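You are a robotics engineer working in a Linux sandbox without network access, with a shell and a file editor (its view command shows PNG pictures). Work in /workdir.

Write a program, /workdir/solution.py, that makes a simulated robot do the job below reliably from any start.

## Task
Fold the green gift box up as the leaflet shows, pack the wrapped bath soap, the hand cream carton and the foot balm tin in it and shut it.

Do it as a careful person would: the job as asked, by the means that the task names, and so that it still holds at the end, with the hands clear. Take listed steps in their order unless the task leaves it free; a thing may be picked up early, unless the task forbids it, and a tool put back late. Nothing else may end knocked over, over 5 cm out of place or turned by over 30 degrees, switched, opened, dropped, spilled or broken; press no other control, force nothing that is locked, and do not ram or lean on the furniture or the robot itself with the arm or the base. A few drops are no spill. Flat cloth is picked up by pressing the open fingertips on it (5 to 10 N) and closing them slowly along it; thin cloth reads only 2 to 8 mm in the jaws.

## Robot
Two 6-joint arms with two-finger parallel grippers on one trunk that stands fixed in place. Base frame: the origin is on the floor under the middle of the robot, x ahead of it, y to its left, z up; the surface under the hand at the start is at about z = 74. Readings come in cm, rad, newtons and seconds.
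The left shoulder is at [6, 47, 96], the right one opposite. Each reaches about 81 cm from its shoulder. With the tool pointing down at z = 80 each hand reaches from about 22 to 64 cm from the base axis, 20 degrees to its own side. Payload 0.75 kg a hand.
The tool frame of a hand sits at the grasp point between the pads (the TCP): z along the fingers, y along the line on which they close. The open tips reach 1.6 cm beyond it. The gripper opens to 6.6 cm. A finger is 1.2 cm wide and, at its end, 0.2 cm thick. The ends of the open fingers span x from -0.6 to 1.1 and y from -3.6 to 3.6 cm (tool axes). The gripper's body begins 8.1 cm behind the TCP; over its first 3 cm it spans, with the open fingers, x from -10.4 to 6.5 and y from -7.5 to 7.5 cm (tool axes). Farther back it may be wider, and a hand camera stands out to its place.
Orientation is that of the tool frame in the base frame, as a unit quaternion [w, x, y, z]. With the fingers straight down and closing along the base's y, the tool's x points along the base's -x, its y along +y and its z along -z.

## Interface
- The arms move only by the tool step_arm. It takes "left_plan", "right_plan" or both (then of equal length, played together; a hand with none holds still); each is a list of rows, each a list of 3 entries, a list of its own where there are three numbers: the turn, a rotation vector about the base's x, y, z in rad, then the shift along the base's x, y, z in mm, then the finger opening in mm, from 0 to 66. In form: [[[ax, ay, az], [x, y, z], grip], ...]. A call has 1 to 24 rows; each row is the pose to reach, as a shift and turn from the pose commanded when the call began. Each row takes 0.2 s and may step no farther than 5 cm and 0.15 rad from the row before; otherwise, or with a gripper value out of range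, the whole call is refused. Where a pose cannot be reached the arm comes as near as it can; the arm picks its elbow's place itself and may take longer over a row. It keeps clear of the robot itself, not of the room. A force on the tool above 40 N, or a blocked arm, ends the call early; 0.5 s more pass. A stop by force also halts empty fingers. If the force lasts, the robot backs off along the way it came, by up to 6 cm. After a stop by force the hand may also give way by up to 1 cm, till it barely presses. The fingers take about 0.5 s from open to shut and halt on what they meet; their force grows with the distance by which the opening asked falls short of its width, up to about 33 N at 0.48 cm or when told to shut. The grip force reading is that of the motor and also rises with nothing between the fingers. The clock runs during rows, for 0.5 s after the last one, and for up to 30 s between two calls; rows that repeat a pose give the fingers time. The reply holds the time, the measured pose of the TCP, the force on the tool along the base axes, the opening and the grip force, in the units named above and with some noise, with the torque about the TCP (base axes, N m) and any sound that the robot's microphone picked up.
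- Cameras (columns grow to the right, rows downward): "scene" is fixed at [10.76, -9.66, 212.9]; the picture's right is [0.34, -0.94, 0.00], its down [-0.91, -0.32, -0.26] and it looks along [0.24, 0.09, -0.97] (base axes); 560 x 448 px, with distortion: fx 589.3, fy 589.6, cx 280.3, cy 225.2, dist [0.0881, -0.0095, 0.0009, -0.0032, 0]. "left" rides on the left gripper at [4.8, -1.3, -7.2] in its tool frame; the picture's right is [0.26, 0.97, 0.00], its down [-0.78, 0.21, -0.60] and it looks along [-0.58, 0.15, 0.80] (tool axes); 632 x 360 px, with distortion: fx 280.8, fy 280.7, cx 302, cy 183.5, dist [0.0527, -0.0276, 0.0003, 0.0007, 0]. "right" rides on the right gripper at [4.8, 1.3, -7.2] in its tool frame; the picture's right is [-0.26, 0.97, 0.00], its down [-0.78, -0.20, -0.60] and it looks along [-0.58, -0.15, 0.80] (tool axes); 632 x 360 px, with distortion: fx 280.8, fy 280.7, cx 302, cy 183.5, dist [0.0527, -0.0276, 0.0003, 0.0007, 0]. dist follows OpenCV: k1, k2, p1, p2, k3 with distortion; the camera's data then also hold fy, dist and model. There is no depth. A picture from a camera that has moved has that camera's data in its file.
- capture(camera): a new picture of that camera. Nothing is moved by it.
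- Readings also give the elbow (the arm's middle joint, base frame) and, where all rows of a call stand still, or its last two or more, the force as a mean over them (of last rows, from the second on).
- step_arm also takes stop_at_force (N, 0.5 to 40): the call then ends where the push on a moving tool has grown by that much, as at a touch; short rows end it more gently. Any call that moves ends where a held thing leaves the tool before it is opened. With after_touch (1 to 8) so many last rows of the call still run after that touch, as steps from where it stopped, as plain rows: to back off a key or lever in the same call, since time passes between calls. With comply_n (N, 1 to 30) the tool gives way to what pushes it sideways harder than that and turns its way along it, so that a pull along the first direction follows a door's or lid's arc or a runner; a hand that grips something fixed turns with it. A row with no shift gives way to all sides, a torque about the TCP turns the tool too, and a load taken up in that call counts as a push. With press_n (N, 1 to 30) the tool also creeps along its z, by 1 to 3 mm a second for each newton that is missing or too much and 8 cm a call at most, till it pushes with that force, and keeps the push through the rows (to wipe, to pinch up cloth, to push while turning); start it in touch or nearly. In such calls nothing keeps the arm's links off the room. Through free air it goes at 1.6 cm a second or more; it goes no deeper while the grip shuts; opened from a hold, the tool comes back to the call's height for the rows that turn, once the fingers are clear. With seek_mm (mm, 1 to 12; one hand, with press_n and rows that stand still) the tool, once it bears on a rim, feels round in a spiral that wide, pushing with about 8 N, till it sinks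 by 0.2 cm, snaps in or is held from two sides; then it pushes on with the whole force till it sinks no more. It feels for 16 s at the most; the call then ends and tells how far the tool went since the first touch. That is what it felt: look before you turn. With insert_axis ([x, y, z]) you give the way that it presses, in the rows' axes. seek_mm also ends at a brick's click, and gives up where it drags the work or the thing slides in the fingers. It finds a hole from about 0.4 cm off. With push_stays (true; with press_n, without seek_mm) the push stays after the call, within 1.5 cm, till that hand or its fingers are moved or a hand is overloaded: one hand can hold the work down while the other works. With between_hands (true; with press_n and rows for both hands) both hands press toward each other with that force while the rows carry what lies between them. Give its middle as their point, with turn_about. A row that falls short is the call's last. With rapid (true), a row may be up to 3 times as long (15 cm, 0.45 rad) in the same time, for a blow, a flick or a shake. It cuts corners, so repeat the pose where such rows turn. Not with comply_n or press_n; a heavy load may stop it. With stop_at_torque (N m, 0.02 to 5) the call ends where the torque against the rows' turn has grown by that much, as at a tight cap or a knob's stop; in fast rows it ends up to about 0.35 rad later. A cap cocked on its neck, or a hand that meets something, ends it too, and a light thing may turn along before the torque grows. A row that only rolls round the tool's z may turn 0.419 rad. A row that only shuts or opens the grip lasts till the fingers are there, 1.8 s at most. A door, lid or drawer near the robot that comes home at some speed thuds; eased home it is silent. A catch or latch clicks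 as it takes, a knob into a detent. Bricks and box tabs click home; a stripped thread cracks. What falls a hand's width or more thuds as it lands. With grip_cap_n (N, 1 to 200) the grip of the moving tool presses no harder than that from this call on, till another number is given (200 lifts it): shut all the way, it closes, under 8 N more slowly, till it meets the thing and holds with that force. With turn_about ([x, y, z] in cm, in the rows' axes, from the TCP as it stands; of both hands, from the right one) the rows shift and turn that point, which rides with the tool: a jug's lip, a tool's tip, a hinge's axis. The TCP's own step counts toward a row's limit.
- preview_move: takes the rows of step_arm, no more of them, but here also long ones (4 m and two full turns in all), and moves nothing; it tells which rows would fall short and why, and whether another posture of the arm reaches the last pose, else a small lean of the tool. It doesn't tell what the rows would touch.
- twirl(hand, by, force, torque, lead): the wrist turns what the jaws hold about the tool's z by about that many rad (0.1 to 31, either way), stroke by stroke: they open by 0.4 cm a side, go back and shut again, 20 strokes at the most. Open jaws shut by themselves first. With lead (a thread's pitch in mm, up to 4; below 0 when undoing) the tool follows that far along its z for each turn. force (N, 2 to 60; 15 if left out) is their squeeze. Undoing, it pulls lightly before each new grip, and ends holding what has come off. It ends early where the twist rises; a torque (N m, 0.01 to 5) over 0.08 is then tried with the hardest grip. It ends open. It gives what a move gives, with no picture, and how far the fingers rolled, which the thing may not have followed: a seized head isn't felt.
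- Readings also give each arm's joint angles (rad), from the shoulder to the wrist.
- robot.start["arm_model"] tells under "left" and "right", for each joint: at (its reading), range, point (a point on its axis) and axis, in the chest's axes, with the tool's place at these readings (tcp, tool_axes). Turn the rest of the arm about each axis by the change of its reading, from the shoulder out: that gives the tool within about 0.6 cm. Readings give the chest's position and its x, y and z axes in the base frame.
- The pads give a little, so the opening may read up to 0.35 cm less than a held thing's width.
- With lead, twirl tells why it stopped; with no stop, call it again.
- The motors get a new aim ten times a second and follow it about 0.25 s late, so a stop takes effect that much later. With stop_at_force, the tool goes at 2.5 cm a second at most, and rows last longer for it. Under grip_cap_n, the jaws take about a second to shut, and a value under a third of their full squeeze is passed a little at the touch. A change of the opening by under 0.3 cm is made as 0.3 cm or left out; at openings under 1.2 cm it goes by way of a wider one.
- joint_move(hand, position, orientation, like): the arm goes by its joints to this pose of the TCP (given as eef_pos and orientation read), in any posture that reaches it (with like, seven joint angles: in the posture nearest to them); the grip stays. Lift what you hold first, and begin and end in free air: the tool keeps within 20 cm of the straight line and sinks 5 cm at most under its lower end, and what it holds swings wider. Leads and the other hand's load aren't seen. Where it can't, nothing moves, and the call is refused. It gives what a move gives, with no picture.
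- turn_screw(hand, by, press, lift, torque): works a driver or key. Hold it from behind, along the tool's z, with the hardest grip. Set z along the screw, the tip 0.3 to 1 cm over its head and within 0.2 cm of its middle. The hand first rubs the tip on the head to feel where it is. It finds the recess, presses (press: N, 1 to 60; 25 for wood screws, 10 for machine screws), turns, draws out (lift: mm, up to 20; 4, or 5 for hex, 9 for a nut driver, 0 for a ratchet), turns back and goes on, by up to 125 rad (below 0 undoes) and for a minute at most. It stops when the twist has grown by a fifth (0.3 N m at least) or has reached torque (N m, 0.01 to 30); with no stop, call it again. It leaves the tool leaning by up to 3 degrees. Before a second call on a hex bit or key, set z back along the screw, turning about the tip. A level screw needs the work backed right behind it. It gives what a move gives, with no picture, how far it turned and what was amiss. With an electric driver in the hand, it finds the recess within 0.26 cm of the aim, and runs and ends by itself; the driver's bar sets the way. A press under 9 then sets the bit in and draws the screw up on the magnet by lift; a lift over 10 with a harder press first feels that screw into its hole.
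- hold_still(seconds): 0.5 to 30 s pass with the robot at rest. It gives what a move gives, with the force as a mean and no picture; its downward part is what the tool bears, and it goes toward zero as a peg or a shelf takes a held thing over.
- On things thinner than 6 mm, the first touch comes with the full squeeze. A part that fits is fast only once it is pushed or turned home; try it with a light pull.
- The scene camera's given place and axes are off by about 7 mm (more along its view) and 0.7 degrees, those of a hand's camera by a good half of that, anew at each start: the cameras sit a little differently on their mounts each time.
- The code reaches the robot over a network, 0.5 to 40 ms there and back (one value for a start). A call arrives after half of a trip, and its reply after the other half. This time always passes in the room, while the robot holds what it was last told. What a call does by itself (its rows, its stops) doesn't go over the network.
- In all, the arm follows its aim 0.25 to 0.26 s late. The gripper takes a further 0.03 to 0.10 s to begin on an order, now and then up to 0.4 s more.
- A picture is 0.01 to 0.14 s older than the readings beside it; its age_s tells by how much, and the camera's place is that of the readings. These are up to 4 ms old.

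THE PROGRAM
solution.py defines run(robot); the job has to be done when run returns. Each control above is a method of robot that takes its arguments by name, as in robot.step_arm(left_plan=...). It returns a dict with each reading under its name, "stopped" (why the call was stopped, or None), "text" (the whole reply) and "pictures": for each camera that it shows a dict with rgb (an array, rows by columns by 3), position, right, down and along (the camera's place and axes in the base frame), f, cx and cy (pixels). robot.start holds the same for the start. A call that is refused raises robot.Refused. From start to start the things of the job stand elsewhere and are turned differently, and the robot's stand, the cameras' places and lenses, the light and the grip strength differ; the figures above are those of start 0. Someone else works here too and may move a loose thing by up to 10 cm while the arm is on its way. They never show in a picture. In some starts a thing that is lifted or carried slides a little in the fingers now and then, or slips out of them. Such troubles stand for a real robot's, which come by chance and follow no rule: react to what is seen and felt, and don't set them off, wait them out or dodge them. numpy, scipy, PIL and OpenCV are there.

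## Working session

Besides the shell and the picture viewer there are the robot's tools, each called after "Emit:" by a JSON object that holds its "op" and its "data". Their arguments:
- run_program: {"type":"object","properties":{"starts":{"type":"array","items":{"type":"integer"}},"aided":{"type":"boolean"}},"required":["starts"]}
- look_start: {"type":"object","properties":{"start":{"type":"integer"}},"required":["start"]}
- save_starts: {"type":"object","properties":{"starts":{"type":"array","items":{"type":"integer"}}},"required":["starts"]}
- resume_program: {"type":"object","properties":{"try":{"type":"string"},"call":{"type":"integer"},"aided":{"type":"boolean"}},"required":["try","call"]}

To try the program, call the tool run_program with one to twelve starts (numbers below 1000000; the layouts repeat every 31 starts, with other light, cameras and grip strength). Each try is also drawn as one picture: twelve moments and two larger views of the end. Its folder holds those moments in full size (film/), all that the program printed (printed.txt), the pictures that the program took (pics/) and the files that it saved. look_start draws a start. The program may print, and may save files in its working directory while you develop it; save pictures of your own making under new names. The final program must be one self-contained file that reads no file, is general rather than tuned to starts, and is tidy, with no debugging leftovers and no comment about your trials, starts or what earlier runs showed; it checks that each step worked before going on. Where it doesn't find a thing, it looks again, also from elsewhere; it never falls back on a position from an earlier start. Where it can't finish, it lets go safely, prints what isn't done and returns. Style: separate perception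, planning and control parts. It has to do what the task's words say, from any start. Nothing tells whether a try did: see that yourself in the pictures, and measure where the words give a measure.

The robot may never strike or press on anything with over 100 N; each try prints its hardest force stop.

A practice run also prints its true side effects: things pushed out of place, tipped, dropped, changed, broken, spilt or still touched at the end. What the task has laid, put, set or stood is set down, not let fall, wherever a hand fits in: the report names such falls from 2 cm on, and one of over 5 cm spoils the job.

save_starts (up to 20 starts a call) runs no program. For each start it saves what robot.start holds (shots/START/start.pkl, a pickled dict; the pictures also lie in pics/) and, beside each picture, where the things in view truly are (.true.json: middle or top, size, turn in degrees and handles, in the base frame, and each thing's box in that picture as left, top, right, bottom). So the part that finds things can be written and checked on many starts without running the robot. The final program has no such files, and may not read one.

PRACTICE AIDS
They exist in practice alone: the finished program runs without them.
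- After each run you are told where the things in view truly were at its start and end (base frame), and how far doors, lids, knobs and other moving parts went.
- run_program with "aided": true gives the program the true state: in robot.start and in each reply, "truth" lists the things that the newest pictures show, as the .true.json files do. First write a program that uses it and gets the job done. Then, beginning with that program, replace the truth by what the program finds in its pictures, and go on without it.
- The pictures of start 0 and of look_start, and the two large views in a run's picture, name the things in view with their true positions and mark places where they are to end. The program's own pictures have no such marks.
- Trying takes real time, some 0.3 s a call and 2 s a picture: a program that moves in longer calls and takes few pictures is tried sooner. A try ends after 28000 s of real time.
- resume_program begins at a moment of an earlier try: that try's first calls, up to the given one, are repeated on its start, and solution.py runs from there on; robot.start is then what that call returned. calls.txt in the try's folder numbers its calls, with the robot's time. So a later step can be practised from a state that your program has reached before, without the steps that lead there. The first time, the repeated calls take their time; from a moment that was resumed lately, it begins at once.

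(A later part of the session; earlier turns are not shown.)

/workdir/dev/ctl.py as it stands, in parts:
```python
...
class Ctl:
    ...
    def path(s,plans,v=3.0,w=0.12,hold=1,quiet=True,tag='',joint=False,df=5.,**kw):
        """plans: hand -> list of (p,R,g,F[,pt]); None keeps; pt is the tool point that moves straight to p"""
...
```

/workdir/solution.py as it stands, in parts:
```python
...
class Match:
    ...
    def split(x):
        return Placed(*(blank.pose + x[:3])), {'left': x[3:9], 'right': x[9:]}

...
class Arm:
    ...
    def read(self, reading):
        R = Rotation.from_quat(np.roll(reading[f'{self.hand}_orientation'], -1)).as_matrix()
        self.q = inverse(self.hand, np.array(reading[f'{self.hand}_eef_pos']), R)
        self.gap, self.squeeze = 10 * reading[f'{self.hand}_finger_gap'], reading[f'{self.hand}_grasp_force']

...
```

View /workdir/tmp/ends.png

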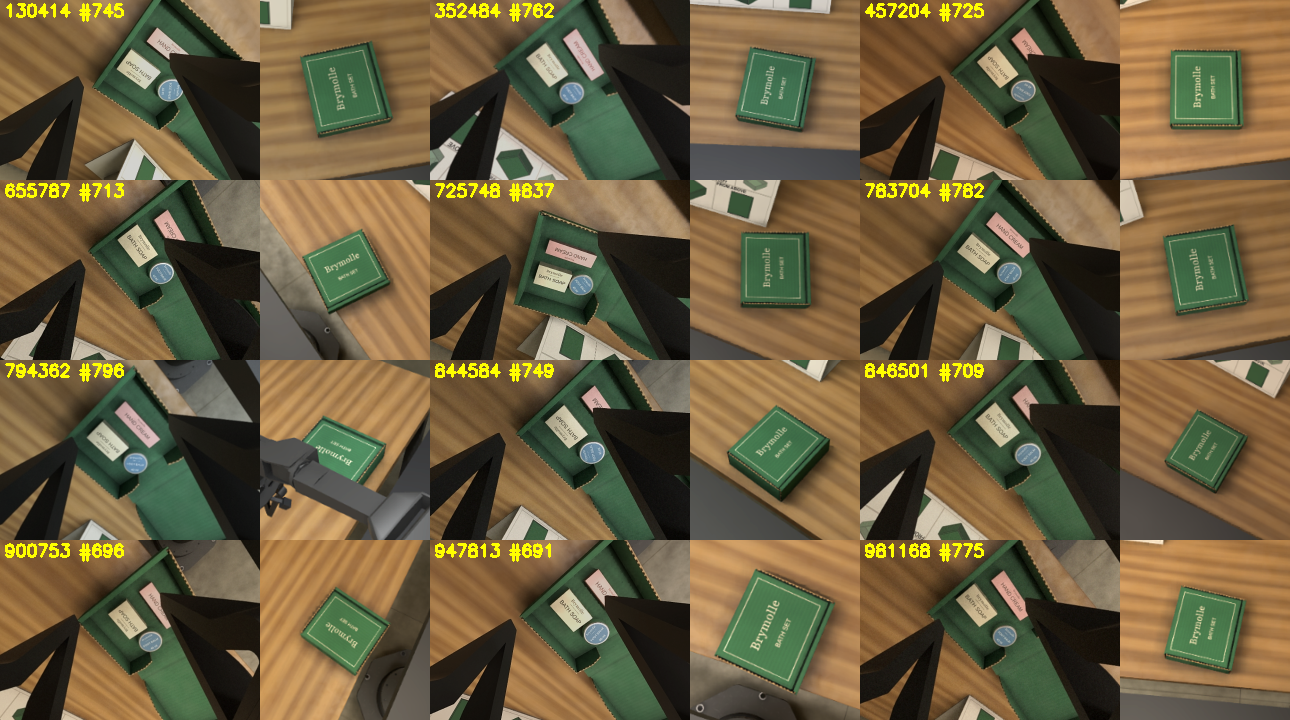

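```bash
cd /workdir; python3 - <<'E'
import glob,os,re,collections,hashlib
G=collections.OrderedDict()
for d in sorted(glob.glob('runs/*')):
    f=d+'/solution.py'
    if not os.path.exists(f): continue
    s=open(f).read()
    if len(s)<20000: continue
    out=open(d+'/printed.txt').read().strip().splitlines() if os.path.exists(d+'/printed.txt') else []
    G.setdefault((d.split('/')[1].split('_')[0],hashlib.md5(s.encode()).hexdigest()[:6]),[]).append((d.split('start')[-1],out[-1][:110] if out else ''))
for k,v in G.items():
    bad=[x for x in v if not x[1].startswith('The box is folded')]
    print(k,len(v),'starts',v[0][0],'..',v[-1][0],'| not finished:',bad)
E
```

```text
('134', '3a8f2f') 8 starts 379 .. 386 | not finished: [('381', 'Stopped: the box does not look as it should. Not done: raise the first side; raise the second side; fold the r')]
('148', '3cf434') 12 starts 408 .. 419 | not finished: []
('149', '3cf434') 12 starts 420 .. 431 | not finished: []
('150', '3cf434') 12 starts 432 .. 443 | not finished: [('441', 'Stopped: the soap is nowhere to be seen. Not done: raise the second side; fold the right back ear in; fold the')]
('152', '3e766b') 12 starts 444 .. 472 | not finished: [('447', 'The hands could not be drawn back: the left hand cannot reach [33.   6.4 77. ].')]
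('154', '69bb10') 12 starts 395 .. 464 | not finished: []
('155', '69bb10') 12 starts 465 .. 477 | not finished: []
('156', '69bb10') 12 starts 130414 .. 981168 | not finished: []
```

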